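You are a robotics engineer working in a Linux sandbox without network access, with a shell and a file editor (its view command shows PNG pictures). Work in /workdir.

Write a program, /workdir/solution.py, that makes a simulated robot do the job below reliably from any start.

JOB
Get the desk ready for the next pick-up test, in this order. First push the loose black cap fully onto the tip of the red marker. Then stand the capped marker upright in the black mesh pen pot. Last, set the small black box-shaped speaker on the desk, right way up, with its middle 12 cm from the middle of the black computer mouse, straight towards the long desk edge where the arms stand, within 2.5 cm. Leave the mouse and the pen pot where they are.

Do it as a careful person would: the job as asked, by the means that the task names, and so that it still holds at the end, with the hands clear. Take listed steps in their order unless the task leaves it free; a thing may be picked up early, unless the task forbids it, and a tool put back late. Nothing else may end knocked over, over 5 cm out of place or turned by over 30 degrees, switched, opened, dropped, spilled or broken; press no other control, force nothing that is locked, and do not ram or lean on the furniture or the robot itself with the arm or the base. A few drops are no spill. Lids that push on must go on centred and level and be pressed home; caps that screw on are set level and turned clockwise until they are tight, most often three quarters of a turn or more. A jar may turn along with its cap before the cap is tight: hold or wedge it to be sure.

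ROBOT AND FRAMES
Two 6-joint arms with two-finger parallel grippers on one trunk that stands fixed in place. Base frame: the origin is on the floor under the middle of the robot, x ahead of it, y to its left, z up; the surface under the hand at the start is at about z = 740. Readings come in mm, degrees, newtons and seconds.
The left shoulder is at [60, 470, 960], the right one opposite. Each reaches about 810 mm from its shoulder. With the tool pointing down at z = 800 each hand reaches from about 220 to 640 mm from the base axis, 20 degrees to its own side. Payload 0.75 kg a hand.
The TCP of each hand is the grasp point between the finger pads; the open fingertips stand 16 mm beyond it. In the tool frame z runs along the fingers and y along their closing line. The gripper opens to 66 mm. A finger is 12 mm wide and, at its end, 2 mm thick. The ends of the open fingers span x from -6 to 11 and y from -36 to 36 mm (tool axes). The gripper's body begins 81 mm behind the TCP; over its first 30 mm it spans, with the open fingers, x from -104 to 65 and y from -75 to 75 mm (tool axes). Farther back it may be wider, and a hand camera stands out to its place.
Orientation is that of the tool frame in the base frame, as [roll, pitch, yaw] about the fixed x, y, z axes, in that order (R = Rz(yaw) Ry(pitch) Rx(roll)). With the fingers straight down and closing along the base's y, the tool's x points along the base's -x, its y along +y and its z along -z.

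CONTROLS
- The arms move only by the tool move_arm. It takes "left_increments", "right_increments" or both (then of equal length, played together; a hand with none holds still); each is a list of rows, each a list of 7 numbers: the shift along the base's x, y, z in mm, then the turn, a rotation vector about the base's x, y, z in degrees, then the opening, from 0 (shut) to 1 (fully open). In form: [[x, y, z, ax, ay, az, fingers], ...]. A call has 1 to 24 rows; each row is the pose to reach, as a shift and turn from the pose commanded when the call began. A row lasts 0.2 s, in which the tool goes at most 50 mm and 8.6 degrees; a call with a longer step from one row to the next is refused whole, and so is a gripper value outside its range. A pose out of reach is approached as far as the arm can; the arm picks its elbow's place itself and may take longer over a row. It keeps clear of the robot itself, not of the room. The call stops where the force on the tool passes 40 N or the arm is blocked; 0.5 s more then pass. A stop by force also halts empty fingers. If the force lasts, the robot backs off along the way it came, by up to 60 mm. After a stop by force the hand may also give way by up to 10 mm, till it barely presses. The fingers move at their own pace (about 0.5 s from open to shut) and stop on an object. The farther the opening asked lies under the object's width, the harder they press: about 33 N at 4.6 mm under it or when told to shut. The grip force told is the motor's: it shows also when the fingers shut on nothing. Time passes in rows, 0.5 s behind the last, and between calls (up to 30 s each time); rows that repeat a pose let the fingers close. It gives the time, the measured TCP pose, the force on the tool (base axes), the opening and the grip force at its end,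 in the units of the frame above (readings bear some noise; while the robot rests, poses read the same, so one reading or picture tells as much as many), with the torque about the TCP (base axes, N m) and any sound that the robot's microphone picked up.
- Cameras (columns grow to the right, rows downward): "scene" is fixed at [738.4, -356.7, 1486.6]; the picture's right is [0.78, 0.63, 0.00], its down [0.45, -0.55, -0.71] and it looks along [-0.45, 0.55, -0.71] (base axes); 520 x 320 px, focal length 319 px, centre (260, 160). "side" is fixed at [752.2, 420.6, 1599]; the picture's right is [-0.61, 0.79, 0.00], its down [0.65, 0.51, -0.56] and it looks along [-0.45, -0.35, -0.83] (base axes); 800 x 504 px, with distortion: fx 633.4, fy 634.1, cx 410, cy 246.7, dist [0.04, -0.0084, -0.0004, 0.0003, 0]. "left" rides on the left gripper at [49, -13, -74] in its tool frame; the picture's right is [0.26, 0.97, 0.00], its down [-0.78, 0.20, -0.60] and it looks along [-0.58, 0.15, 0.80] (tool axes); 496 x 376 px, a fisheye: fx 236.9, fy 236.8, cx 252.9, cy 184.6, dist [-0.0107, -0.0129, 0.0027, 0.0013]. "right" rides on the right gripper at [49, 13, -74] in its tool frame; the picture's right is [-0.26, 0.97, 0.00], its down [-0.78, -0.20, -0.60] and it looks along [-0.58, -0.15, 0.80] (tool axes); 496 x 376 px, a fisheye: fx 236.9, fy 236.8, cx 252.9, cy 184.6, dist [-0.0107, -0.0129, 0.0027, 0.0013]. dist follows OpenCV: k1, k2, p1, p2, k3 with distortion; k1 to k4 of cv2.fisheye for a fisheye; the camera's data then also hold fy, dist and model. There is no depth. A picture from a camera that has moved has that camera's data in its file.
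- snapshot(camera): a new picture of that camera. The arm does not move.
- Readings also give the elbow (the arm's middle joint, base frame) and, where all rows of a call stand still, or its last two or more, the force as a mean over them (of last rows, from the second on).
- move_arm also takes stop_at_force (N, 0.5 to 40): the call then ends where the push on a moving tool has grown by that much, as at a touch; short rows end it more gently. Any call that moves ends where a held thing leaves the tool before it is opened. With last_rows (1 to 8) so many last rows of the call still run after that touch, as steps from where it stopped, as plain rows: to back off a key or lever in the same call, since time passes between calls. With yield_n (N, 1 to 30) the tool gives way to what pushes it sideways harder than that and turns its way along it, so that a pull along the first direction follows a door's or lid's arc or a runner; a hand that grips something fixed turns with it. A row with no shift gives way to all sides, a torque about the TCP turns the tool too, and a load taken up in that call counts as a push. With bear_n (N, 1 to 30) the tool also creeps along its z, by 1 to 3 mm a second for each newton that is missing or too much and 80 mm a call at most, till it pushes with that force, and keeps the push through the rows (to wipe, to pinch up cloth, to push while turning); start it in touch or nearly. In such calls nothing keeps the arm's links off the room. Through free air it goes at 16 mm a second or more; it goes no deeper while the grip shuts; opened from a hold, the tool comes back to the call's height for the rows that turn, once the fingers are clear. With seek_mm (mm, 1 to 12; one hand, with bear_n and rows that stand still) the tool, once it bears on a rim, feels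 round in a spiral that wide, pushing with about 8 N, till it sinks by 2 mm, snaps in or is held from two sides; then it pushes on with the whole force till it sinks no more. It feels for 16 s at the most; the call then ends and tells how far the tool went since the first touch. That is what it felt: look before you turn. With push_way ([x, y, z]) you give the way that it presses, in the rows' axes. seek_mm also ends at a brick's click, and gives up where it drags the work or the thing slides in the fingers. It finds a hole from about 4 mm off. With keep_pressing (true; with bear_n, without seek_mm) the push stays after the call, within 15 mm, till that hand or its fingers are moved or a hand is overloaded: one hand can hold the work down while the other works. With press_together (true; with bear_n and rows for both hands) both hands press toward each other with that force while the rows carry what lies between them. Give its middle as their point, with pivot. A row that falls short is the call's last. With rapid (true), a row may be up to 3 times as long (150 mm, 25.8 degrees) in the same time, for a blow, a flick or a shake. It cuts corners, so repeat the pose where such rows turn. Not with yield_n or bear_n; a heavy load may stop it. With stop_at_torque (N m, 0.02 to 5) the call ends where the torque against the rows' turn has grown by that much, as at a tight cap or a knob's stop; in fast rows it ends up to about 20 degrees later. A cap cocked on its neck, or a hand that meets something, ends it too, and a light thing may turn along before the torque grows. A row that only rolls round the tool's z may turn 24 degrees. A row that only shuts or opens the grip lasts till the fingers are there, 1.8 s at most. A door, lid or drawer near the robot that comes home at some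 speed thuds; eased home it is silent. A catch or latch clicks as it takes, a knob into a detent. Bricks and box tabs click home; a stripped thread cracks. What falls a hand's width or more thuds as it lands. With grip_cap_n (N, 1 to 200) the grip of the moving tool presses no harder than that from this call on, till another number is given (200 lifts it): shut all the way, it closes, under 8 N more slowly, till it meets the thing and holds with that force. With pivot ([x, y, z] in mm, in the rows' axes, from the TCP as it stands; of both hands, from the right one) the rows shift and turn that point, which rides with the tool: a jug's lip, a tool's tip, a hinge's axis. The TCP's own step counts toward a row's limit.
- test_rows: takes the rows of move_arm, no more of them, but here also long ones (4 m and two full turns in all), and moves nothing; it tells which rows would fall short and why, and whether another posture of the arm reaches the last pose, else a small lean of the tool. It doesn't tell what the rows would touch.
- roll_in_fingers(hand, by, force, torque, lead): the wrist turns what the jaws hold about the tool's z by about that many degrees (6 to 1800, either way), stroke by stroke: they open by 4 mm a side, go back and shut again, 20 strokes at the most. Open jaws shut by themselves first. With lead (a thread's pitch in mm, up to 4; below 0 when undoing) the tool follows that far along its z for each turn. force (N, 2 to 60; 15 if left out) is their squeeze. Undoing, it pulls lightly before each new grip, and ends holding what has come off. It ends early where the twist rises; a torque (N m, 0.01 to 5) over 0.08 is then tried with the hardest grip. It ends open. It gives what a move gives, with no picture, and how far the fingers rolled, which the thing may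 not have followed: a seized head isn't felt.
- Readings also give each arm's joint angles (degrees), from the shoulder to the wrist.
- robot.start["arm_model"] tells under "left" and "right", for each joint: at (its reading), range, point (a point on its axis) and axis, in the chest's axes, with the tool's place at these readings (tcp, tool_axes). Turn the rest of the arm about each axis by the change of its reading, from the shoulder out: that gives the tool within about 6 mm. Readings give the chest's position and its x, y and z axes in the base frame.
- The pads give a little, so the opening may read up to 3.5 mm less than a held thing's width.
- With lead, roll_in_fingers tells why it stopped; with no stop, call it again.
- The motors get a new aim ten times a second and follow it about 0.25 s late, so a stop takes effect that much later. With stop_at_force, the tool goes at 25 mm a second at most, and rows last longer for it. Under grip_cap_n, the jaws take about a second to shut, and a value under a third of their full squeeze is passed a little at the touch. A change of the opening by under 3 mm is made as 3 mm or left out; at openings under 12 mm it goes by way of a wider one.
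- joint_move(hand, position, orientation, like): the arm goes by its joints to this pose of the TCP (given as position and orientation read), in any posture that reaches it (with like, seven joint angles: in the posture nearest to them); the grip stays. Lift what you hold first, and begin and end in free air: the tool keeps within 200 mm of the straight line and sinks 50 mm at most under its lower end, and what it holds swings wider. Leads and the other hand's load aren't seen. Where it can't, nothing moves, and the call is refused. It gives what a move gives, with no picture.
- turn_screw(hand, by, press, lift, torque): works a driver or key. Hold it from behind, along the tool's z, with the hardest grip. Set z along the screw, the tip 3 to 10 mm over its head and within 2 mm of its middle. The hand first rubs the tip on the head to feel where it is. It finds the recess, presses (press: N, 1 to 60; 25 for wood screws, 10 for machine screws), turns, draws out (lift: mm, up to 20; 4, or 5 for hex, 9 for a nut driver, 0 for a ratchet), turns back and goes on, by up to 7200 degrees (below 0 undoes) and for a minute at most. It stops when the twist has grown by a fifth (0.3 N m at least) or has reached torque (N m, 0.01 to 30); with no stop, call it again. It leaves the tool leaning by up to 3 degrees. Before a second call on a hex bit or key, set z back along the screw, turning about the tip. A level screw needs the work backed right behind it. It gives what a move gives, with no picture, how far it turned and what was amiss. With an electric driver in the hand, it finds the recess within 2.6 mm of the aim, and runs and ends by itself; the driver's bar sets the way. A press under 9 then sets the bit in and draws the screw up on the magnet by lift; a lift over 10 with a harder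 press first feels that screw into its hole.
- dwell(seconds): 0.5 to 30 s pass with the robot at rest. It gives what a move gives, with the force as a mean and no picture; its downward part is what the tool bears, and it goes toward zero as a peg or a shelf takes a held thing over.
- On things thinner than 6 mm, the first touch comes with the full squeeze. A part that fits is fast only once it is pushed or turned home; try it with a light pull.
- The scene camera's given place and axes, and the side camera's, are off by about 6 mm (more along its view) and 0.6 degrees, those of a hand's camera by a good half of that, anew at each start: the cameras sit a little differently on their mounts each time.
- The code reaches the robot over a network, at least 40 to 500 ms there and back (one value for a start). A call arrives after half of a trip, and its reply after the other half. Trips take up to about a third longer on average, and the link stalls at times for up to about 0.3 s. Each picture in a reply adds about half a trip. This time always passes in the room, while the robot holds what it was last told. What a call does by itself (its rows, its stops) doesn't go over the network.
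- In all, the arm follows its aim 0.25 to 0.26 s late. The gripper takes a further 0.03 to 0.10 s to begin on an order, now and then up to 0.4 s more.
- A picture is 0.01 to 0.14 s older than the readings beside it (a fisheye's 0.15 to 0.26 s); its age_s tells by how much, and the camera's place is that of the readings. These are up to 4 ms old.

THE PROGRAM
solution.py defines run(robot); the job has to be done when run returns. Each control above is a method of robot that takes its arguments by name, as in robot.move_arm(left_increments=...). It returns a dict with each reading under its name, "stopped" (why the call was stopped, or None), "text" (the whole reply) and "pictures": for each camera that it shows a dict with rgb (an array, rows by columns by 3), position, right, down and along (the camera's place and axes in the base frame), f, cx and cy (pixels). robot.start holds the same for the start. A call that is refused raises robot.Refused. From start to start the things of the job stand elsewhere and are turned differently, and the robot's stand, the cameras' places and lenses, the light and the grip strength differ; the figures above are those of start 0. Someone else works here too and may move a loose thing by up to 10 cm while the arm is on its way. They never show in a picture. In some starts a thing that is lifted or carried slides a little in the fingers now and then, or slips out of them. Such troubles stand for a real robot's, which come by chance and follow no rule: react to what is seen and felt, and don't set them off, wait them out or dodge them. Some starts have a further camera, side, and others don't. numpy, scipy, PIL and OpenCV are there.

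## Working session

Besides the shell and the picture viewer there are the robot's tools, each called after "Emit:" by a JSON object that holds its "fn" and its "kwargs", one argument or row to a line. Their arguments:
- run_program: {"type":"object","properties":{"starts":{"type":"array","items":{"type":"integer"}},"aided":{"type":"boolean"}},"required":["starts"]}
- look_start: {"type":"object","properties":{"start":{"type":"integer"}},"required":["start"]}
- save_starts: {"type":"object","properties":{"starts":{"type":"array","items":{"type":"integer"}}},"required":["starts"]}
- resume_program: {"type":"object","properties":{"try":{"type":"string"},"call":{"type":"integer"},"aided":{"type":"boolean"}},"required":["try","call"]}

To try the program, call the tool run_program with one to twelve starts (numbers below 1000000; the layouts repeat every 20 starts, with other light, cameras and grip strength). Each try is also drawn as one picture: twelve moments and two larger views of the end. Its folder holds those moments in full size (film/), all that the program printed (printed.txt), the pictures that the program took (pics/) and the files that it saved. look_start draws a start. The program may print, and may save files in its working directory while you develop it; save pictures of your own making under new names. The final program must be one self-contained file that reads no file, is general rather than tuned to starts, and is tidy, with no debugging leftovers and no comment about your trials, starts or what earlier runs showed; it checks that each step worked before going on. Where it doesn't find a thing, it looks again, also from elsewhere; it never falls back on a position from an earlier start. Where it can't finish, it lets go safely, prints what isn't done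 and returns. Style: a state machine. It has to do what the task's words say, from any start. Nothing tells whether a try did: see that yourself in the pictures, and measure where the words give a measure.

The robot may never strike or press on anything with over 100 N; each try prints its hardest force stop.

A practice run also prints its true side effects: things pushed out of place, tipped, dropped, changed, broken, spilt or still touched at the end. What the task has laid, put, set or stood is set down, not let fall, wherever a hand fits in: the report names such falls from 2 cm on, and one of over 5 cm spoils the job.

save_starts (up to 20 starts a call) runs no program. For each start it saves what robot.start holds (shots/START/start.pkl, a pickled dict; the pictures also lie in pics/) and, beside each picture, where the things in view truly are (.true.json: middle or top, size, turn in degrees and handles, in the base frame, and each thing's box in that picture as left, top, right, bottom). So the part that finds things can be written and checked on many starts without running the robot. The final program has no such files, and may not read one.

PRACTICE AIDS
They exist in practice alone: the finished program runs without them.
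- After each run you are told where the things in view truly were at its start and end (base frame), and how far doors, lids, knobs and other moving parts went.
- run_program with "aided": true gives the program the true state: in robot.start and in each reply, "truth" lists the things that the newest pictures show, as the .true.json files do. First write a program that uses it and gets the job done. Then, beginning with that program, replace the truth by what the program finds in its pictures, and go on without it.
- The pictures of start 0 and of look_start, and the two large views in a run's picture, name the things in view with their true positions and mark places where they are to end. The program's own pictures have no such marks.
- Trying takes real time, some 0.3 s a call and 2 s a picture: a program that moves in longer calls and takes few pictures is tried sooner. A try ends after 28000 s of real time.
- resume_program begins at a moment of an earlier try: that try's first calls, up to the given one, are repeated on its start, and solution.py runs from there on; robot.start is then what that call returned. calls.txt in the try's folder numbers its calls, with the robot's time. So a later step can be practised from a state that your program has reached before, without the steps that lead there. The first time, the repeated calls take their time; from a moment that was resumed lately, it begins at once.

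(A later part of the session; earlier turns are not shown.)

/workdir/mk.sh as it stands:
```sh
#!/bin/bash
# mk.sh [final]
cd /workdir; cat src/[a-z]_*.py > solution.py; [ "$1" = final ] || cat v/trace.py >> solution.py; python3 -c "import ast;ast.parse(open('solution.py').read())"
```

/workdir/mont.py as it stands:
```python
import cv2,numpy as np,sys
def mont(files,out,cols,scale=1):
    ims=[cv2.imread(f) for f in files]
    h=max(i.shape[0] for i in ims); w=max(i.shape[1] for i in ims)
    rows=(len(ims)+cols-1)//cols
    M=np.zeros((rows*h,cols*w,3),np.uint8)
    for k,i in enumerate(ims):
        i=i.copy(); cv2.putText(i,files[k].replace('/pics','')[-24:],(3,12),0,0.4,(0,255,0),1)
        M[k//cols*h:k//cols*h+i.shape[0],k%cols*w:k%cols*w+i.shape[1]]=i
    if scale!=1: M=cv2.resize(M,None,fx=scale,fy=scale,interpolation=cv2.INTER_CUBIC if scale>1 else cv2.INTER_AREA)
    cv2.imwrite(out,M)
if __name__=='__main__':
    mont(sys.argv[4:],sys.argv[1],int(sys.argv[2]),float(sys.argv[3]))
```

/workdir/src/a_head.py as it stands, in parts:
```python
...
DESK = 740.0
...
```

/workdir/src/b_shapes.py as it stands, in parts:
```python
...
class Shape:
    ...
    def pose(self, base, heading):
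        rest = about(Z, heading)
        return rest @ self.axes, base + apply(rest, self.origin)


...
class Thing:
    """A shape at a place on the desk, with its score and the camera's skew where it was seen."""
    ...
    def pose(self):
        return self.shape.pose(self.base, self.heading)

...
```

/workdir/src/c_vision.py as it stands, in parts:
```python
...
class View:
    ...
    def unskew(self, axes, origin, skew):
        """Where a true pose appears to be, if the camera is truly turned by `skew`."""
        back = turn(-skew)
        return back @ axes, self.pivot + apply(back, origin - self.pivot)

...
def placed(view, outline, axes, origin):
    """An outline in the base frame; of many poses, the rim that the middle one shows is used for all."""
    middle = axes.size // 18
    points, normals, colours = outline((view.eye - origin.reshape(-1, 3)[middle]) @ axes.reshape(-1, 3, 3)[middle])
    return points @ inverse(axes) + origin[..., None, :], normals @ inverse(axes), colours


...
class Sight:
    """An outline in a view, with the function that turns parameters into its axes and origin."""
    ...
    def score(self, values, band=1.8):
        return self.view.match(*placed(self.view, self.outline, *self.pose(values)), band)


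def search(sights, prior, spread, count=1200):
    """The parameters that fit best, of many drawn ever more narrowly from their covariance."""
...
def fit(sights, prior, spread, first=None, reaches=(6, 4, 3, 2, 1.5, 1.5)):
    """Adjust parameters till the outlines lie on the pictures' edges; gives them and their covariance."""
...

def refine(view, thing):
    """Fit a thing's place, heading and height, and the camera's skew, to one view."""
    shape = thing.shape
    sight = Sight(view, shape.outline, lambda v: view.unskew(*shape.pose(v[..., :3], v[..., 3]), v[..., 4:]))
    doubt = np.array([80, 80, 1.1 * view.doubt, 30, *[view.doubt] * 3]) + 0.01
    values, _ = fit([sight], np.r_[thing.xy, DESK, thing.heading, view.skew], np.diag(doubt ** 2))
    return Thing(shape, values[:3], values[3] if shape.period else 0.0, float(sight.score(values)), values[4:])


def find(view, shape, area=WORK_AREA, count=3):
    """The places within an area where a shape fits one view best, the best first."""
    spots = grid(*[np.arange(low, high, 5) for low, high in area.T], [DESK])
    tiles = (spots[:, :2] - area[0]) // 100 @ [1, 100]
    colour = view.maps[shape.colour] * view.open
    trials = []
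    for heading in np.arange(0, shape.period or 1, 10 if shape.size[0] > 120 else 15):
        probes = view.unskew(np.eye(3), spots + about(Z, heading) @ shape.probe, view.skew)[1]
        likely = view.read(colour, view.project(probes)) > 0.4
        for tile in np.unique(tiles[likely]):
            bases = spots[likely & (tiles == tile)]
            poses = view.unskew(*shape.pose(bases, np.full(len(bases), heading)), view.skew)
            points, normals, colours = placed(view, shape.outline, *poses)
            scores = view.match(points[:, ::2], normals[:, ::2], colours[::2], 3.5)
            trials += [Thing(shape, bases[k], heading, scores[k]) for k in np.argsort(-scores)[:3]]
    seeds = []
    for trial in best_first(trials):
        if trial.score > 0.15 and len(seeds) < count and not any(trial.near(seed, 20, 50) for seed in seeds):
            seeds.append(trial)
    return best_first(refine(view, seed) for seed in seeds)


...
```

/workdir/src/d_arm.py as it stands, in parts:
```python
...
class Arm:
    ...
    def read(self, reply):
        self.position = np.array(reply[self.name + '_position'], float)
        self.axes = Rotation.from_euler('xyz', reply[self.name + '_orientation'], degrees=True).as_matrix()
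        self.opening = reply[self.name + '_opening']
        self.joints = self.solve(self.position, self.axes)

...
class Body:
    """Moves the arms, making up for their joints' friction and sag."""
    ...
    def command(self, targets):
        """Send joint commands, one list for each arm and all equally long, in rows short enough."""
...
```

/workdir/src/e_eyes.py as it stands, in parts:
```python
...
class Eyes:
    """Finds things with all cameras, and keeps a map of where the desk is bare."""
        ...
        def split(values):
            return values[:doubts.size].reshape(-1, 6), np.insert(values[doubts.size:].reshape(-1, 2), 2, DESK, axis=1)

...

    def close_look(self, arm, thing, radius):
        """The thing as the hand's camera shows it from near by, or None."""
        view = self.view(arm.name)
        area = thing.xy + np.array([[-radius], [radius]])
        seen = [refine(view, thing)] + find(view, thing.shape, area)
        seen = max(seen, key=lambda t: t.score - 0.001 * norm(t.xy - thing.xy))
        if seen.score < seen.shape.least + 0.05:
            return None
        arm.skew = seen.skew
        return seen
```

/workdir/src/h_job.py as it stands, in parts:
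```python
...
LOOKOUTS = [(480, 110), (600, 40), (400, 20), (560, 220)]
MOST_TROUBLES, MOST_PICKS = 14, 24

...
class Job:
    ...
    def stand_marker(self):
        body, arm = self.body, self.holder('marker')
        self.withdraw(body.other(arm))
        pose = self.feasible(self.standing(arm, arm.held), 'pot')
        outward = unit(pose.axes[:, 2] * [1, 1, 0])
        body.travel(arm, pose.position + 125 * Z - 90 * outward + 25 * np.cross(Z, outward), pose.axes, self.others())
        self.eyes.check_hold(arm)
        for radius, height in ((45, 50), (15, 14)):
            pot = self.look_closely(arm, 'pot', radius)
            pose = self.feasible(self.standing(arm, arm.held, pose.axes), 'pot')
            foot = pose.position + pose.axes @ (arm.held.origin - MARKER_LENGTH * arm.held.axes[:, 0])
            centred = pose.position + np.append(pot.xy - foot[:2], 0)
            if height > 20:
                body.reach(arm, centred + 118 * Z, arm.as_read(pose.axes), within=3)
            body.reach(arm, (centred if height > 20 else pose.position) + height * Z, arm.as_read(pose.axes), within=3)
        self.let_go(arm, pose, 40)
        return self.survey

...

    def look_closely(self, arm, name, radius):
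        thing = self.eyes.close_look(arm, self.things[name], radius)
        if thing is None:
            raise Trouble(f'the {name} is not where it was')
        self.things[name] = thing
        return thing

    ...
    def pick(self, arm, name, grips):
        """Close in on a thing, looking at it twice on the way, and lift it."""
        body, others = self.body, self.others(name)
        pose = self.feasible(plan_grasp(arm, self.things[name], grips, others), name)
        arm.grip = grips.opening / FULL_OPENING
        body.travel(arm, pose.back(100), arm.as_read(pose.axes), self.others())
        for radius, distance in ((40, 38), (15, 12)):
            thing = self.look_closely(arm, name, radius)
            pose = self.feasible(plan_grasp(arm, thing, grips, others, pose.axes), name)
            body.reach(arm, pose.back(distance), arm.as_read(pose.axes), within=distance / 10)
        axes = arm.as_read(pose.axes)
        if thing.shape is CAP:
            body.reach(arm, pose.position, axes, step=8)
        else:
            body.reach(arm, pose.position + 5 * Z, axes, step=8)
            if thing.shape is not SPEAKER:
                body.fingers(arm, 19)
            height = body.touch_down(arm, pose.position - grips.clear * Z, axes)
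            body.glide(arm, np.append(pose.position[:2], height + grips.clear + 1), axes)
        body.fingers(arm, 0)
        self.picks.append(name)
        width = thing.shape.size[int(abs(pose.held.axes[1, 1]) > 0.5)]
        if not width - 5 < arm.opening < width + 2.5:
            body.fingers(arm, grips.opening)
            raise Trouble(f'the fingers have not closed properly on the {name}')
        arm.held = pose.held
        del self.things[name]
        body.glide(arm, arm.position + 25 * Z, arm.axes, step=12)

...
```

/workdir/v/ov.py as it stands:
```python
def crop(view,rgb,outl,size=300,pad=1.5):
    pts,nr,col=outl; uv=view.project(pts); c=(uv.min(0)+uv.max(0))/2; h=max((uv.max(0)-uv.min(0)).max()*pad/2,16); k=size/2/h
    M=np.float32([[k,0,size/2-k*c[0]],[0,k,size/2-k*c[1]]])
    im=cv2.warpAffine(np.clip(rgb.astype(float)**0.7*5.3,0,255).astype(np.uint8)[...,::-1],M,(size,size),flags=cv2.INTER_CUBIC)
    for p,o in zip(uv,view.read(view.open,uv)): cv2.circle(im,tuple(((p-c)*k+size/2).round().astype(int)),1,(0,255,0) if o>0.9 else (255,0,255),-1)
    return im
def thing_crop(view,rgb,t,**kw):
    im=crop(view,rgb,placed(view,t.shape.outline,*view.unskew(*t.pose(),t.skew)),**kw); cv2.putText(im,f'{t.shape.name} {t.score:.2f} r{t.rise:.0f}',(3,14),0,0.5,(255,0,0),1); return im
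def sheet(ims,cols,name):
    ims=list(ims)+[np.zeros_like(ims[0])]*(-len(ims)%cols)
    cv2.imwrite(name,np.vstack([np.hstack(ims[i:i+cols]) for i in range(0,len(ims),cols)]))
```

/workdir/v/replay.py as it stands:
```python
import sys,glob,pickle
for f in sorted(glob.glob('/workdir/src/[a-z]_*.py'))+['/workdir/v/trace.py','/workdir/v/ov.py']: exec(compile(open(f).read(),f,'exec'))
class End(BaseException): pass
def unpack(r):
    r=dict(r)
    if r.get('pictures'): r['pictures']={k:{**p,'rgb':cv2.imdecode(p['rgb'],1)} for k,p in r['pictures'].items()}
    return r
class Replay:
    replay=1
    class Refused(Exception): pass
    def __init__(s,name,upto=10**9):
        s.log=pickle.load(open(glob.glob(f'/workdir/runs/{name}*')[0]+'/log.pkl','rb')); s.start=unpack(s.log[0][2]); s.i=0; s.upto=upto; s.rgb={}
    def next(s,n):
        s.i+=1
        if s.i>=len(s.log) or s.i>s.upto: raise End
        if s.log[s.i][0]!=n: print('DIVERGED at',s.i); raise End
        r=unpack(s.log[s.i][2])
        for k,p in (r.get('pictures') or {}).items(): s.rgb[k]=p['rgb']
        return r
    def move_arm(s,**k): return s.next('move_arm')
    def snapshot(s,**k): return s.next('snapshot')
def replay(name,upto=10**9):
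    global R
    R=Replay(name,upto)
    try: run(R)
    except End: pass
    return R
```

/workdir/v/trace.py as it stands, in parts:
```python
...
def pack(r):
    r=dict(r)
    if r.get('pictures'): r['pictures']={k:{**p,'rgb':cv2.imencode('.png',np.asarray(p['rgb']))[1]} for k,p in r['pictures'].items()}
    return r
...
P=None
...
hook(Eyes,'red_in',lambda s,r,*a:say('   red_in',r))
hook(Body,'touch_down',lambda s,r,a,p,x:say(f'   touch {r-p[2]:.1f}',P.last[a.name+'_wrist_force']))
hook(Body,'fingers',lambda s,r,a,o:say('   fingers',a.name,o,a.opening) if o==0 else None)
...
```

Emit:
{"fn": "run_program", "kwargs": {
  "starts": [3],
  "aided": true
}}

```text
start 3: the program ran to its end; ended at 501 s after 296 calls; force stops 3, the hardest at 40 N; side effects: none; picture: runs/011_start3/film.png
truly, at the start (base frame, mm): red marker middle [413.0, 0.0, 746.0], turned -90.0 degrees; pen pot middle [324.0, 212.0, 789.0], turned 33.0 degrees; small speaker middle [645.0, 99.0, 750.0], turned -97.0 degrees; desk top [595.0, -350.0, 740.0], turned -90.0 degrees; computer mouse middle [637.0, -137.0, 760.0], turned -89.0 degrees; red marker cap middle [500.0, -20.0, 765.0], turned -90.0 degrees
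truly, at the end (base frame, mm): red marker middle [325.0, 189.0, 807.0], turned 99.0 degrees; pen pot middle [324.0, 212.0, 789.0], turned 33.0 degrees; small speaker middle [331.0, -23.0, 750.0], turned 140.0 degrees; desk top [595.0, -350.0, 740.0], turned -90.0 degrees; computer mouse middle [637.0, -137.0, 760.0], turned -89.0 degrees; red marker cap middle [326.0, 178.0, 855.0], turned -174.0 degrees; mouse mat middle [520.0, 320.0, 742.0], turned -87.0 degrees; small usb plug middle [592.0, -362.0, 772.0], turned -2.0 degrees; wide tape strip middle [551.0, -526.0, 740.0], turned -90.0 degrees; plain tape flag middle [578.0, -552.0, 781.0], turned -107.0 degrees; wired breadboard middle [526.0, -594.0, 744.0], turned -70.0 degrees; green circuit board middle [626.0, -443.0, 769.0], turned -92.0 degrees; second board lead middle [629.0, -524.0, 812.0]; input tape flag middle [583.0, -614.0, 817.0], turned -92.0 degrees; first board lead middle [640.0, -507.0, 801.0]; sixth signal lead middle [492.0, -672.0, 750.0]
truly, parts that move: main mouse button turns from 0 (shut) to 2 (open) degrees: -0 at the start, -0 to -0 on the way, -0 at the end; scroll wheel turns from 0 (shut) to 360 (open) degrees: -0 at the start, -0 to -0 on the way, -0 at the end; menu mouse button turns from 0 (shut) to 2 (open) degrees: -0 at the start, -0 to -0 on the way, -0 at the end; back arrow key slides from 0 (shut) to 2 (open) mm: -0 at the start, -0 to -0 on the way, -0 at the end; second alt key slides from 0 (shut) to 2 (open) mm: -0 at the start, -0 to -0 on the way, -0 at the end; down arrow key slides from 0 (shut) to 2 (open) mm: -0 at the start, -0 to -0 on the way, -0 at the end; second ctrl key slides from 0 (shut) to 2 (open) mm: -0 at the start, -0 to -0 on the way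, -0 at the end; forward arrow key slides from 0 (shut) to 2 (open) mm: -0 at the start, -0 to -0 on the way, -0 at the end
topped in row 3 (left hand): the force on the tool passed its limit at 40 N (the readings are from after the stop); the commanded pose is now the measured one
fetch_speaker: stopped in row 3 (left hand): the force on the tool passed its limit at 40 N (the readings are from after the stop); the commanded pose is now the measured one
[250 417s] == recover
[250 417s] == survey
[251 418s]    STOPPED stopped in row 4 (left hand): the force on the tool passed its limit at 40 N (the readings are from after the stop); the commanded pose is now the measured one
survey: stopped in row 4 (left hand): the force on the tool passed its limit at 40 N (the readings are from after the stop); the commanded pose is now the measured one
[251 418s] == recover
[251 418s] == survey
[258 429s]    mou [ 634. -135.] h2 s1.25 e[-3.  2.] | pot [318. 217.] h0 s0.55 e[-6.  5.]
[258 429s]    red_in True
[258 429s] == place_speaker
place_speaker: the hand cannot get at the speaker's place
[258 429s] == recover
[259 434s] == survey
[264 437s]    mou [ 637. -136.] h1 s1.26 e[-0.  1.] | pot [322. 216.] h-0 s0.57 e[-2.  4.]
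[264 437s]    red_in True
[264 437s] == place_speaker
place_speaker: the hand cannot get at the speaker's place
[264 437s] == recover
[264 437s] == survey
[269 447s]    mou [ 641. -140.] h2 s1.24 e[ 4. -3.] | pot [329. 208.] h0 s0.81 e[ 5. -4.] | mar [322.  58.] h267 s0.25 e[  -3. -131.]
[269 447s]    red_in True
[269 447s] == place_speaker
place_speaker: the hand cannot get at the speaker's place
[269 447s] == recover
[269 447s] == survey
[274 457s]    mou [ 638. -138.] h2 s1.24 e[ 1. -1.] | pot [325. 211.] h-0 s0.64 e[ 1. -1.] | mar [317. 191.] h51 s0.18 e[-8.  2.]
[274 457s]    red_in True
[274 457s] == place_speaker
place_speaker: the hand cannot get at the speaker's place
[274 457s] == recover
[274 457s] == survey
[279 463s]    mou [ 637. -136.] h1 s1.25 e[-0.  1.] | pot [322. 216.] h-0 s0.54 e[-2.  4.] | mar [302. 190.] h40 s0.16 e[-23.   1.]
[279 463s]    red_in True
[279 463s] == place_speaker
place_speaker: the hand cannot get at the speaker's place
[279 463s] == recover
[279 463s] == survey
[285 474s]    mou [ 641. -140.] h1 s1.24 e[ 4. -3.] | pot [329. 209.] h0 s0.80 e[ 5. -3.] | mar [322.  59.] h267 s0.24 e[  -3. -130.]
[285 474s]    red_in True
[285 474s] == place_speaker
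place_speaker: the hand cannot get at the speaker's place
[285 474s] == give_up
[291 491s]    touch 2.1 [-10.8, 12.7, 5.8]
Not done: setting the speaker down before the mouse
[296 501s] end
```

```bash
cd /workdir; head -n 95 runs/011_start3/printed.txt | cut -c1-220
```

```text
[0 0s]    mou [ 640. -139.] h2 s1.21 e[ 3. -2.] | pot [328. 209.] h-0 s1.27 e[ 4. -3.] | spe [647.  96.] h85 s1.30 e[ 2. -3.] | mar [418.  -3.] h0 s0.92 e[ 5. -3.] | cap [503. -23.] h-0 s1.07 e[ 3. -3.]
[0 0s] == take marker right 0.2 (28,) []
[4 18s]    close mar [421.   2.] h0 s0.99 e[8. 2.] z1 skew [-0.1 -1.2 -0. ]
[6 20s]    close mar [417.   3.] h0 s0.99 e[4. 3.] z-1 skew [-0.  -0.3 -0. ]
[10 25s]    touch 3.2 [-15.7, -26.2, 15.6]
[12 27s]    fingers right 0 10.8
[13 29s] == take cap left 1.0 (-35,) []
[17 42s]    close cap [500. -32.] h0 s0.96 e[ -0. -12.] z-2 skew [-2.4  1.6  0. ]
[20 45s]    close cap [498. -27.] h0 s0.97 e[-2. -7.] z-1 skew [-2.6  2.9  0. ]
[28 54s]    fingers left 0 11.8
[29 55s] == cap_marker
[39 77s]    look 0.65 0.69 0.43 0.00 off [36.3  6.3  1.9] true d 43 dp [ 2.6  0.9 -3.8] sk [0.8 0.1 0.5 0.4 0.  0.3]
[42 79s]    look 0.65 0.74 0.68 0.30 off [24.2  1.8  3.7] true d 22 dp [ 2.4  7.  -1.2] sk [ 0.9  0.2 -0.4 -0.4  0.1  2.5]
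[46 82s]    look 0.65 0.74 0.64 0.38 off [18.5  0.7  0.1] true d 18 dp [ 2.   6.4 -1.2] sk [ 0.7  0.3 -0.4 -0.2  0.1  2.6]
[49 84s]    look 0.65 0.74 0.69 0.58 off [9.2 1.6 0.7] true d 8 dp [ 1.8  6.4 -1.3] sk [ 0.7  0.2 -0.5 -0.2  0.1  2.8]
[54 88s]    look 0.65 0.72 0.67 0.51 off [1.3 1.9 0.5] true d 1 dp [ 1.6  6.3 -1.4] sk [ 0.7  0.3 -0.5 -0.3  0.   2.9]
[62 95s]    look 0.60 0.73 0.71 0.52 off [1.2 2.2 0.6] true d 1 dp [ 1.6  6.3 -1.5] sk [ 0.7  0.2 -0.5 -0.4  0.   3. ]
[70 102s]    look 0.60 0.73 0.71 0.52 off [0.9 1.7 0.6] true d 1 dp [ 1.3  6.2 -1.5] sk [ 0.8  0.4 -0.5 -0.5  0.1  2.9]
[78 109s]    look 0.52 0.73 0.74 0.55 off [-10.5   0.9   0.7] true d -10 dp [ 1.8  6.2 -1.6] sk [ 0.8  0.5 -0.7 -0.6  0.1  2.8]
[81 110s]    look 0.52 0.73 0.74 0.52 off [-9.9  0.5  0.5] true d -10 dp [ 1.7  6.2 -1.5] sk [ 0.9  0.5 -0.7 -0.7  0.1  2.8]
[82 113s]    push [-14.3   4.3   1.2] [-23.4, 16.7, 6.6]
[83 118s]    push [-14.6   4.4   0.9] [-1.6, 6.5, -1.7]
[84 124s]    push [-14.7   4.5   1.1] [-19.2, 16.4, -1.2]
[85 127s]    STOPPED stopped in row 13 (left hand): the force on the tool passed its limit at 40 N (the readings are from after the stop); the commanded pose is now the measured one
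cap_marker: stopped in row 13 (left hand): the force on the tool passed its limit at 40 N (the readings are from after the stop); the commanded pose is now the measured one
[85 127s] == recover
[86 129s] == survey
[93 143s]    mou [ 640. -139.] h357 s0.96 e[ 3. -2.] | pot [329. 208.] h0 s0.42 e[ 5. -4.] | spe [649.  96.] h85 s0.93 e[ 4. -3.]
[93 143s] == cap_marker
cap_marker: the right hand does not get to its place
[96 161s] == recover
[96 161s] == survey
[104 179s]    mou [ 637. -141.] h2 s1.05 e[-0. -4.] | pot [324. 207.] h0 s0.59 e[ 0. -5.] | spe [645.  95.] h85 s0.90 e[-0. -4.]
[104 179s] == cap_marker
[112 201s]    look 0.62 0.71 0.05 0.32 off [11.4 20.6  2. ] true d 51 dp [ 29.3  -1.7 -10. ] sk [ 0.8  3.2  2.5  0.2 -0.1  0.2]
[115 203s]    look 0.62 0.73 0.00 -0.05 off [19.4  3.4  0.6] true d 59 dp [29.4 -1.9 -9.9] sk [ 0.8  3.2  2.5  0.2 -0.1  0.1]
cap_marker: the hand cameras do not show both the cap and the marker
[115 203s] == recover
[117 207s] == survey
[126 225s]    mou [ 637. -140.] h2 s0.78 e[ 0. -3.] | pot [325. 207.] h0 s0.46 e[ 1. -5.] | spe [645.  95.] h85 s0.93 e[ 0. -4.]
[126 225s] == cap_marker
[135 248s]    look 0.65 0.74 0.41 0.00 off [38.6  2.1  1.7] true d 43 dp [ 2.2  1.3 -4.6] sk [0.8 0.2 0.4 0.6 0.1 0.3]
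[139 251s]    look 0.65 0.72 0.69 0.28 off [24.9  1.5  2.8] true d 24 dp [ 2.3  6.2 -1.7] sk [ 1.   0.6 -0.5  0.2 -0.4  2.1]
[142 253s]    look 0.65 0.70 0.59 0.39 off [21.2  1.8  0.4] true d 20 dp [ 2.4  6.3 -1.6] sk [ 1.   0.3 -0.8  0.1 -0.2  2.3]
[147 257s]    look 0.63 0.69 0.69 0.58 off [9.7 2.  0.2] true d 10 dp [ 1.6  5.8 -2.1] sk [ 0.7  0.4 -0.7  0.1 -0.3  2.6]
[151 260s]    look 0.64 0.71 0.73 0.50 off [1.4 0.1 0.9] true d 2 dp [ 1.5  5.7 -1.9] sk [ 0.8  0.4 -0.7  0.1 -0.3  2.6]
[158 265s]    look 0.51 0.72 0.71 0.52 off [-10.1   0.7   0.8] true d -10 dp [ 1.6  5.6 -2. ] sk [ 0.8  0.5 -0.8 -0.  -0.4  2.7]
[166 272s]    look 0.51 0.73 0.70 0.52 off [-9.5  0.8  0.7] true d -11 dp [ 1.5  5.6 -2. ] sk [ 0.8  0.5 -0.8 -0.  -0.4  2.7]
[167 275s]    push [-26.8   0.1   0.1] [-22.0, 13.0, 4.6]
[167 275s]    slid [-26.8   0.1   0.1]
[168 276s]    squeeze 5 [-36.7   0.2   0.2] [10.0, 24.0]
[169 278s]    heard snap
[169 278s]    squeeze 12 [-37.8   0.5   0. ] [10.0, 35.0]
[170 280s]    squeeze 8 [-37.9   0.8   0.3] [12.0, 9.0]
[171 281s]    squeeze 0 [-37.9   0.7   0.3] [4.0, 13.0]
[173 281s]    look 0.15 0.60 0.80 0.56 off [-38.5   0.9   0.5] true d -38 dp [ 1.5  6.3 -1.9] sk [ 0.9  0.4 -0.7 -0.1 -0.3  2.6]
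[175 285s]    hold before [-0.1 -0.2  6. ] [-57.2  -0.7 -82. ]
[176 285s]    hold [-1.5  0.6  7.3] [-59.1   1.1 -80.7]
[176 285s] == stand_marker
[179 299s]    hold before [-1.5  0.6  7.3] [-59.1   1.1 -80.7]
[180 299s]    hold [-1.  -0.3  7.4] [-59.3   1.  -80.5]
[181 299s]    close pot [332. 227.] h0 s0.51 e[ 8. 15.] z-4 skew [ 1.5 -1.1  0.2]
[185 304s]    close pot [321. 216.] h0 s0.60 e[-3.  4.] z-2 skew [1.8 1.9 0.4]
[187 307s]    touch -0.8 [2.4, 1.6, 10.0]
[190 311s] == survey
[196 318s]    mou [ 638. -138.] h2 s1.73 e[ 1. -1.] | pot [326. 210.] h-0 s0.87 e[ 2. -2.] | spe [646.  98.] h85 s1.75 e[ 1. -1.] | mar [320.  60.] h267 s0.24 e[  -5. -129.]
[196 318s]    red_in True
[196 318s] == take speaker left 11.7 (-10, 5, -24, 20, -35, -43) ['right']
[199 330s]    close spe [644.  93.] h78 s0.52 e[-1. -6.] z-1 skew [0.2 1.8 0.5]
[202 333s]    close None
fetch_speaker: the speaker is not where it was
[202 333s] == recover
[203 334s] == survey
[209 341s]    mou [ 639. -138.] h2 s1.25 e[ 2. -1.] | pot [327. 210.] h-0 s0.86 e[ 3. -2.] | spe [647.  97.] h85 s1.72 e[ 2. -2.] | mar [320.  60.] h267 s0.24 e[  -5. -129.]
[209 341s]    red_in True
[209 341s] == take speaker left 11.8 (-10, 5, -24, 20, -35, -43) ['right']
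[212 354s]    close spe [644.  90.] h81 s0.54 e[-1. -9.] z-1 skew [-1.7  1.8  0.5]
[214 356s]    close None
fetch_speaker: the speaker is not where it was
[214 356s] == recover
[215 357s] == survey
[221 365s]    mou [ 639. -139.] h2 s1.24 e[ 2. -2.] | pot [327. 209.] h-0 s0.86 e[ 3. -3.] | spe [647.  96.] h85 s1.80 e[ 2. -3.] | mar [320.  60.] h267 s0.25 e[  -5. -129.]
[221 365s]    red_in True
[221 365s] == take speaker left 11.8 (-10, 5, -24, 20, -35, -43) ['right']
[224 378s]    close spe [644.  90.] h81 s0.56 e[-1. -9.] z-1 skew [-2.2  1.7  0.5]
[227 380s]    close None
fetch_speaker: the speaker is not where it was
[227 380s] == recover
[228 382s] == survey
[234 389s]    mou [ 639. -140.] h2 s1.24 e[ 2. -3.] | pot [327. 209.] h-0 s0.86 e[ 3. -3.] | spe [647.  96.] h85 s1.77 e[ 2. -3.] | mar [320.  59.] h267 s0.24 e[  -5. -130.]
[234 389s]    red_in True
[234 389s] == take speaker left 11.9 (-10, 5, -24, 20, -35, -43) ['right']
[237 402s]    close spe [644.  89.] h81 s0.53 e[ -1. -10.] z-1 skew [-2.7  1.8  0.6]
[240 405s]    close spe [654.  92.] h81 s0.48 e[ 9. -7.] z-6 skew [-3.3 -2.6  0.5]
[246 412s]    touch 9.0 [6.7, -7.3, 10.1]
```

View /workdir/runs/011_start3/film.png

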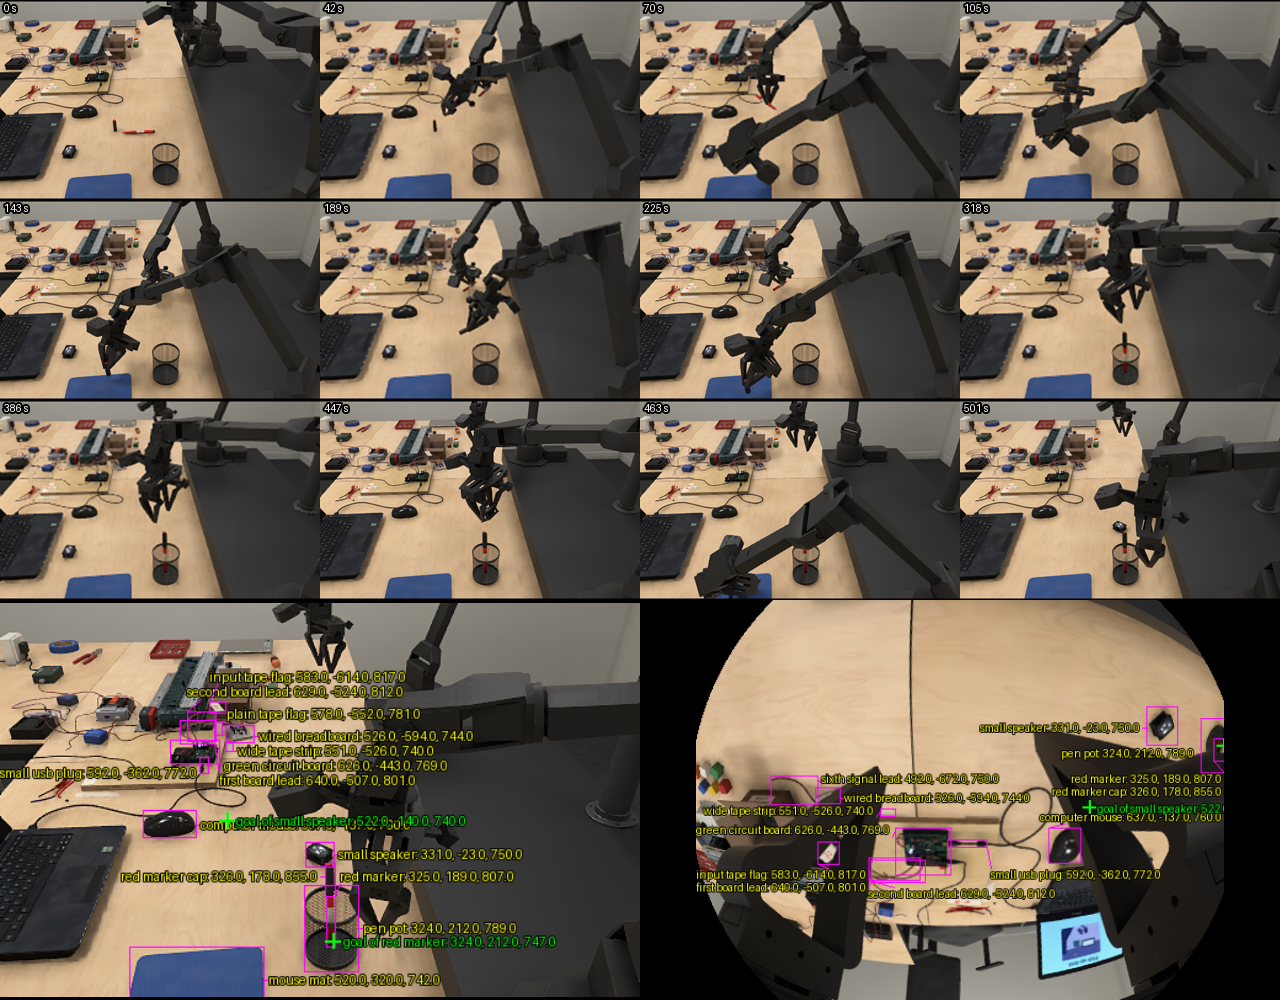

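```bash
cd /workdir; cat > v/q.py <<'E'
# q.py RUN FROM TO : joints, lag and force per call
exec(open('v/replay.py').read())
name,a,b=sys.argv[1],int(sys.argv[2]),int(sys.argv[3])
_say=say
def say(*x):
    if a<=len(P.log)-1<=b: _say(*x)
_send=Body.send
def send(s,rows,**o):
    cmd={arm:arm.command.copy() for arm in rows}; q0={arm:arm.joints for arm in rows}
    try: _send(s,rows,**o)
    finally:
        if a<=len(P.log)-1<=b:
            for arm in rows: _say(arm.name[0],len(rows[arm]),'q',arm.joints,'dq',np.array2string(arm.joints-q0[arm],precision=2),'lag',np.array2string(cmd[arm]-arm.joints,precision=2),'F',P.last[arm.name+'_wrist_force'])
Body.send=send
replay(name,b)
E
python3 v/q.py 011 240 251; python3 v/q.py 011 50 70;  python3 v/q.py 011 94 96; python3 v/q.py 011 7 13
```

```text
Traceback (most recent call last):
  File "/workdir/v/q.py", line 15, in <module>
    replay(name,b)
    ~~~~~~^^^^^^^^
  File "<string>", line 24, in replay
  File "<string>", line 12, in __init__
FileNotFoundError: [Errno 2] No such file or directory: '/workdir/runs/011_start3/log.pkl'
Traceback (most recent call last):
  File "/workdir/v/q.py", line 15, in <module>
    replay(name,b)
    ~~~~~~^^^^^^^^
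  File "<string>", line 24, in replay
  File "<string>", line 12, in __init__
FileNotFoundError: [Errno 2] No such file or directory: '/workdir/runs/011_start3/log.pkl'
Traceback (most recent call last):
  File "/workdir/v/q.py", line 15, in <module>
    replay(name,b)
    ~~~~~~^^^^^^^^
  File "<string>", line 24, in replay
  File "<string>", line 12, in __init__
FileNotFoundError: [Errno 2] No such file or directory: '/workdir/runs/011_start3/log.pkl'
Traceback (most recent call last):
  File "/workdir/v/q.py", line 15, in <module>
    replay(name,b)
    ~~~~~~^^^^^^^^
  File "<string>", line 24, in replay
  File "<string>", line 12, in __init__
FileNotFoundError: [Errno 2] No such file or directory: '/workdir/runs/011_start3/log.pkl'
```

```bash
cd /workdir; cat > v/cl.py <<'E'
# cl.py RUN NAME [upto]: overlays of close looks
exec(open('v/replay.py').read())
def say(*x): pass
ims=[]
_v=Eyes.view
def view(s,*a,**k):
    s.lastview=_v(s,*a,**k); return s.lastview
Eyes.view=view
_c=Eyes.close_look
def cl(s,arm,thing,radius):
    r=_c(s,arm,thing,radius)
    if thing.shape.name in sys.argv[2].split(','):
        t=r or refine(s.lastview,thing); v=s.lastview
        im=crop(v,R.rgb[arm.name],placed(v,t.shape.outline,*v.unskew(*t.pose(),t.skew)),size=320,pad=1.8)
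        cv2.putText(im,f'{R.name} {R.i} {t.score:.2f} {"" if r else "NONE"}',(3,14),0,0.5,(255,0,0),1); ims.append(im)
    return r
Eyes.close_look=cl
for n in sys.argv[1].split(','):
    Replay.name=n; replay(n,int(sys.argv[3]) if len(sys.argv)>3 else 10**9)
sheet(ims[:12],4,'v/a.png')
E
python3 v/cl.py 011 speaker,pot,cap 216 >/dev/null
```

```text
Traceback (most recent call last):
  File "/workdir/v/cl.py", line 19, in <module>
    Replay.name=n; replay(n,int(sys.argv[3]) if len(sys.argv)>3 else 10**9)
                   ~~~~~~^^^^^^^^^^^^^^^^^^^^^^^^^^^^^^^^^^^^^^^^^^^^^^^^^^
  File "<string>", line 24, in replay
  File "<string>", line 12, in __init__
FileNotFoundError: [Errno 2] No such file or directory: '/workdir/runs/011_start3/log.pkl'
```

View /workdir/v/a.png

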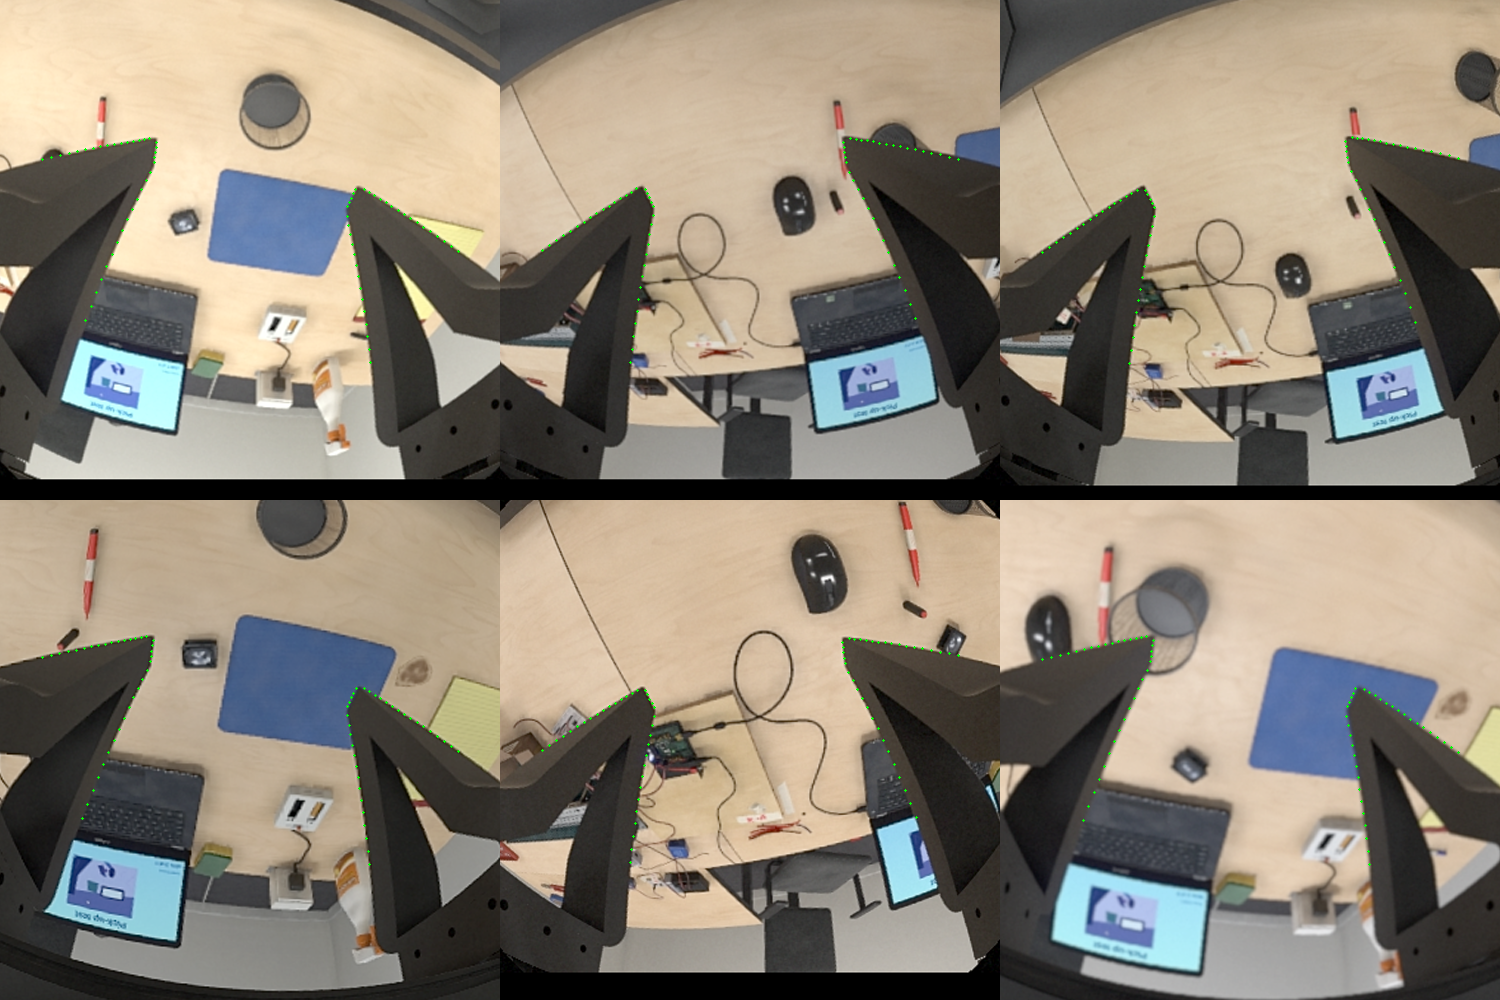

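```bash
cd /workdir; ls runs/011_start3; ls runs/011_start3/pics | wc -l; ls runs/011_start3/pics | head -12; du -sh runs/011_start3/*; cat runs/011_start3/pics/$(ls runs/011_start3/pics | grep json | head -1); tail -3 runs/011_start3/printed.txt; df -h /workdir | tail -1
```

```text
calls.txt
film
film.png
pics
printed.txt
solution.py
220
000_left.json
000_left.png
000_right.json
000_right.png
000_scene.json
000_scene.png
000_side.json
000_side.png
006_right.json
006_right.png
009_right.json
009_right.png
8.0K	runs/011_start3/calls.txt
2.9M	runs/011_start3/film
1.5M	runs/011_start3/film.png
32M	runs/011_start3/pics
12K	runs/011_start3/printed.txt
80K	runs/011_start3/solution.py
{"position": [216.4, 105.5, 1171.8], "right": [-0.2552, 0.9668, 0.0124], "down": [0.7792, 0.1981, 0.5947], "along": [0.5724, 0.1613, -0.8039], "f": 236.9, "cx": 252.9, "cy": 184.6, "fy": 236.8, "dist": [-0.0107, -0.0129, 0.0027, 0.0013], "model": "fisheye", "age_s": 0.16}[291 491s]    touch 2.1 [-10.8, 12.7, 5.8]
Not done: setting the speaker down before the mouse
[296 501s] end
/dev/vda        252G  1.6G   80G   2% /
```

```bash
cd /workdir; python3 - <<'E'
def sub(f,a,b):
    s=open(f).read(); assert a in s,(f,a); open(f,'w').write(s.replace(a,b,1))
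sub('v/trace.py',"""{k:{**p,'rgb':cv2.imencode('.png',np.asarray(p['rgb']))[1]} for k,p in r['pictures'].items()}""","""{k:{**p,'rgb':None} for k,p in r['pictures'].items()}
    r.pop('text',0)""")
sub('v/replay.py','''def unpack(r):
    r=dict(r)
    if r.get('pictures'): r['pictures']={k:{**p,'rgb':cv2.imdecode(p['rgb'],1)} for k,p in r['pictures'].items()}
    return r
''','')
sub('v/replay.py','''        s.log=pickle.load(open(glob.glob(f'/workdir/runs/{name}*')[0]+'/log.pkl','rb')); s.start=unpack(s.log[0][2]); s.i=0; s.upto=upto; s.rgb={}
''','''        d=glob.glob(f'/workdir/runs/{name}*')[0]; s.files={c:sorted(glob.glob(f'{d}/pics/*_{c}.png'),key=lambda f:int(f.split('/')[-1].split('_')[0])) for c in('left','right','scene','side')}
        s.log=pickle.load(open(d+'/log.pkl','rb')); s.start=s.unpack(s.log[0][2]); s.i=0; s.upto=upto; s.rgb={}
    def unpack(s,r):
        r=dict(r)
        if r.get('pictures'): r['pictures']={k:{**p,'rgb':cv2.imread(s.files[k].pop(0))[...,::-1].copy()} for k,p in r['pictures'].items()}
        return r
''')
sub('v/replay.py','r=unpack(s.log[s.i][2])','r=s.unpack(s.log[s.i][2])')
E
ls runs/011_start3/pics | grep left.png | tr '\n' ' '; sed -n 195,204p runs/011_start3/calls.txt
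```

```text
000_left.png 023_left.png 026_left.png 050_left.png 053_left.png 058_left.png 061_left.png 067_left.png 076_left.png 085_left.png 094_left.png 098_left.png 113_left.png 128_left.png 139_left.png 142_left.png 154_left.png 165_left.png 169_left.png 172_left.png 178_left.png 182_left.png 189_left.png 198_left.png 205_left.png 209_left.png 214_left.png 215_left.png 219_left.png 230_left.png 234_left.png 237_left.png 244_left.png 248_left.png 250_left.png 257_left.png 261_left.png 264_left.png 271_left.png 275_left.png 278_left.png 296_left.png 302_left.png 307_left.png 312_left.png 317_left.png 323_left.png 195 318.2 s snapshot
196 318.4 s snapshot
197 326.2 s move_arm
198 330.1 s move_arm
199 330.2 s snapshot
200 331.8 s move_arm
201 332.8 s move_arm
202 333.0 s snapshot
203 334.1 s move_arm
204 338.8 s move_arm
```

```bash
cd /workdir; p=runs/011_start3/pics; python3 mont.py v/a.png 2 1.3 $p/234_left.png $p/237_left.png $p/215_left.png $p/219_left.png
```

```text
(no output)
```

View /workdir/v/a.png

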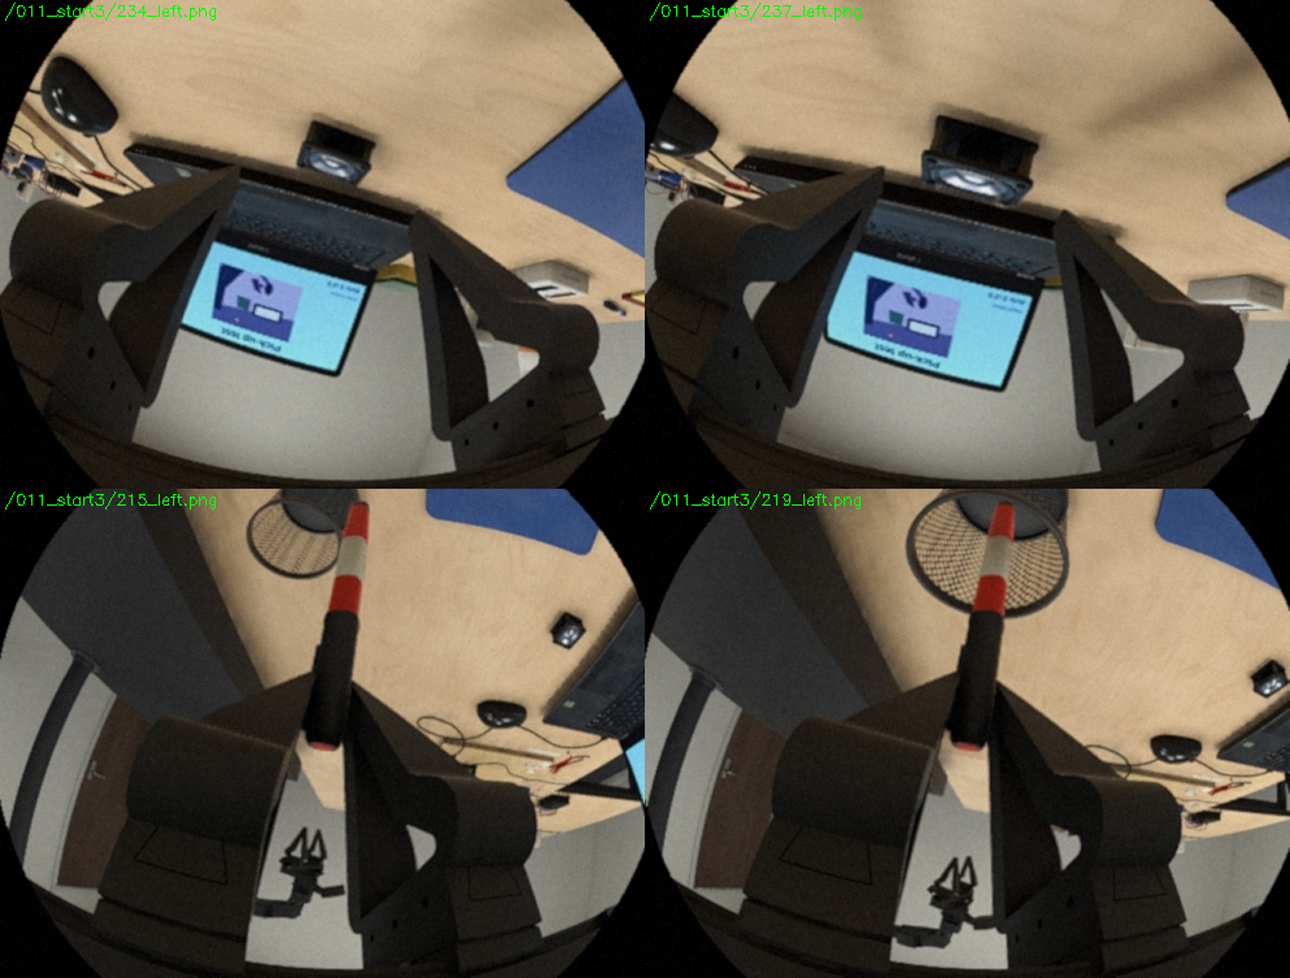

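```bash
cd /workdir; cat > v/ed.py <<'E'
def sub(f,a,b):
    f='/workdir/'+(f if '/' in f else __import__('glob').glob(f'/workdir/src/{f}_*.py')[0][9:])
    s=open(f).read(); assert a in s,(f,a); open(f,'w').write(s.replace(a,b,1))
def between(f,a,z,b):
    f='/workdir/'+(f if '/' in f else __import__('glob').glob(f'/workdir/src/{f}_*.py')[0][9:])
    s=open(f).read(); i=s.index(a); j=s.index(z,i+len(a)) if z else len(s); open(f,'w').write(s[:i]+b+s[j:])
E
python3 - <<'E'
exec(open('v/ed.py').read())
between('c','def refine(','def find(','''def refine(view, thing, within=None):
    """Fit a thing's place, heading and height, and the camera's skew, to one view.

    With `within`, the thing is known to be about that near to the given place, and is searched for there.
    """
    shape = thing.shape
    sight = Sight(view, shape.outline, lambda v: view.unskew(*shape.pose(v[..., :3], v[..., 3]), v[..., 4:]))
    doubt = np.array([within or 80, within or 80, 1.1 * view.doubt, 6 if within else 30, *[view.doubt] * 3]) + 0.01
    prior = np.r_[thing.xy, DESK, thing.heading, view.skew], np.diag(doubt ** 2)
    values, _ = fit([sight], *prior, search([sight], *prior) if within else None)
    return Thing(shape, values[:3], values[3] if shape.period else 0.0, float(sight.score(values)), values[4:])


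''')
between('e','    def close_look(',None,'''    def close_look(self, arm, thing, within):
        """The thing as the hand's camera shows it from near by, or None."""
        seen = refine(self.view(arm.name), thing, within)
        if seen.score < 0.85 * seen.shape.least:
            return None
        arm.skew = seen.skew
        return seen


''')
sub('h','for radius, distance in ((40, 38), (15, 12)):\n            thing = self.look_closely(arm, name, radius)','for within, distance in ((9, 38), (6, 12)):\n            thing = self.look_closely(arm, name, within)')
sub('h','for radius, height in ((45, 50), (15, 14)):\n            pot = self.look_closely(arm, \'pot\', radius)','for within, height in ((9, 50), (6, 14)):\n            pot = self.look_closely(arm, \'pot\', within)')
sub('h','''    def look_closely(self, arm, name, radius):
        thing = self.eyes.close_look(arm, self.things[name], radius)''','''    def look_closely(self, arm, name, within):
        thing = self.eyes.close_look(arm, self.things[name], within)''')
sub('h','- 90 * outward + 25 *','- 120 * outward + 40 *')
sub('h','MOST_TROUBLES, MOST_PICKS = 14, 24','MOST_TROUBLES, MOST_PICKS = 5, 24')
E
./mk.sh
```

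```text
(no output)
```

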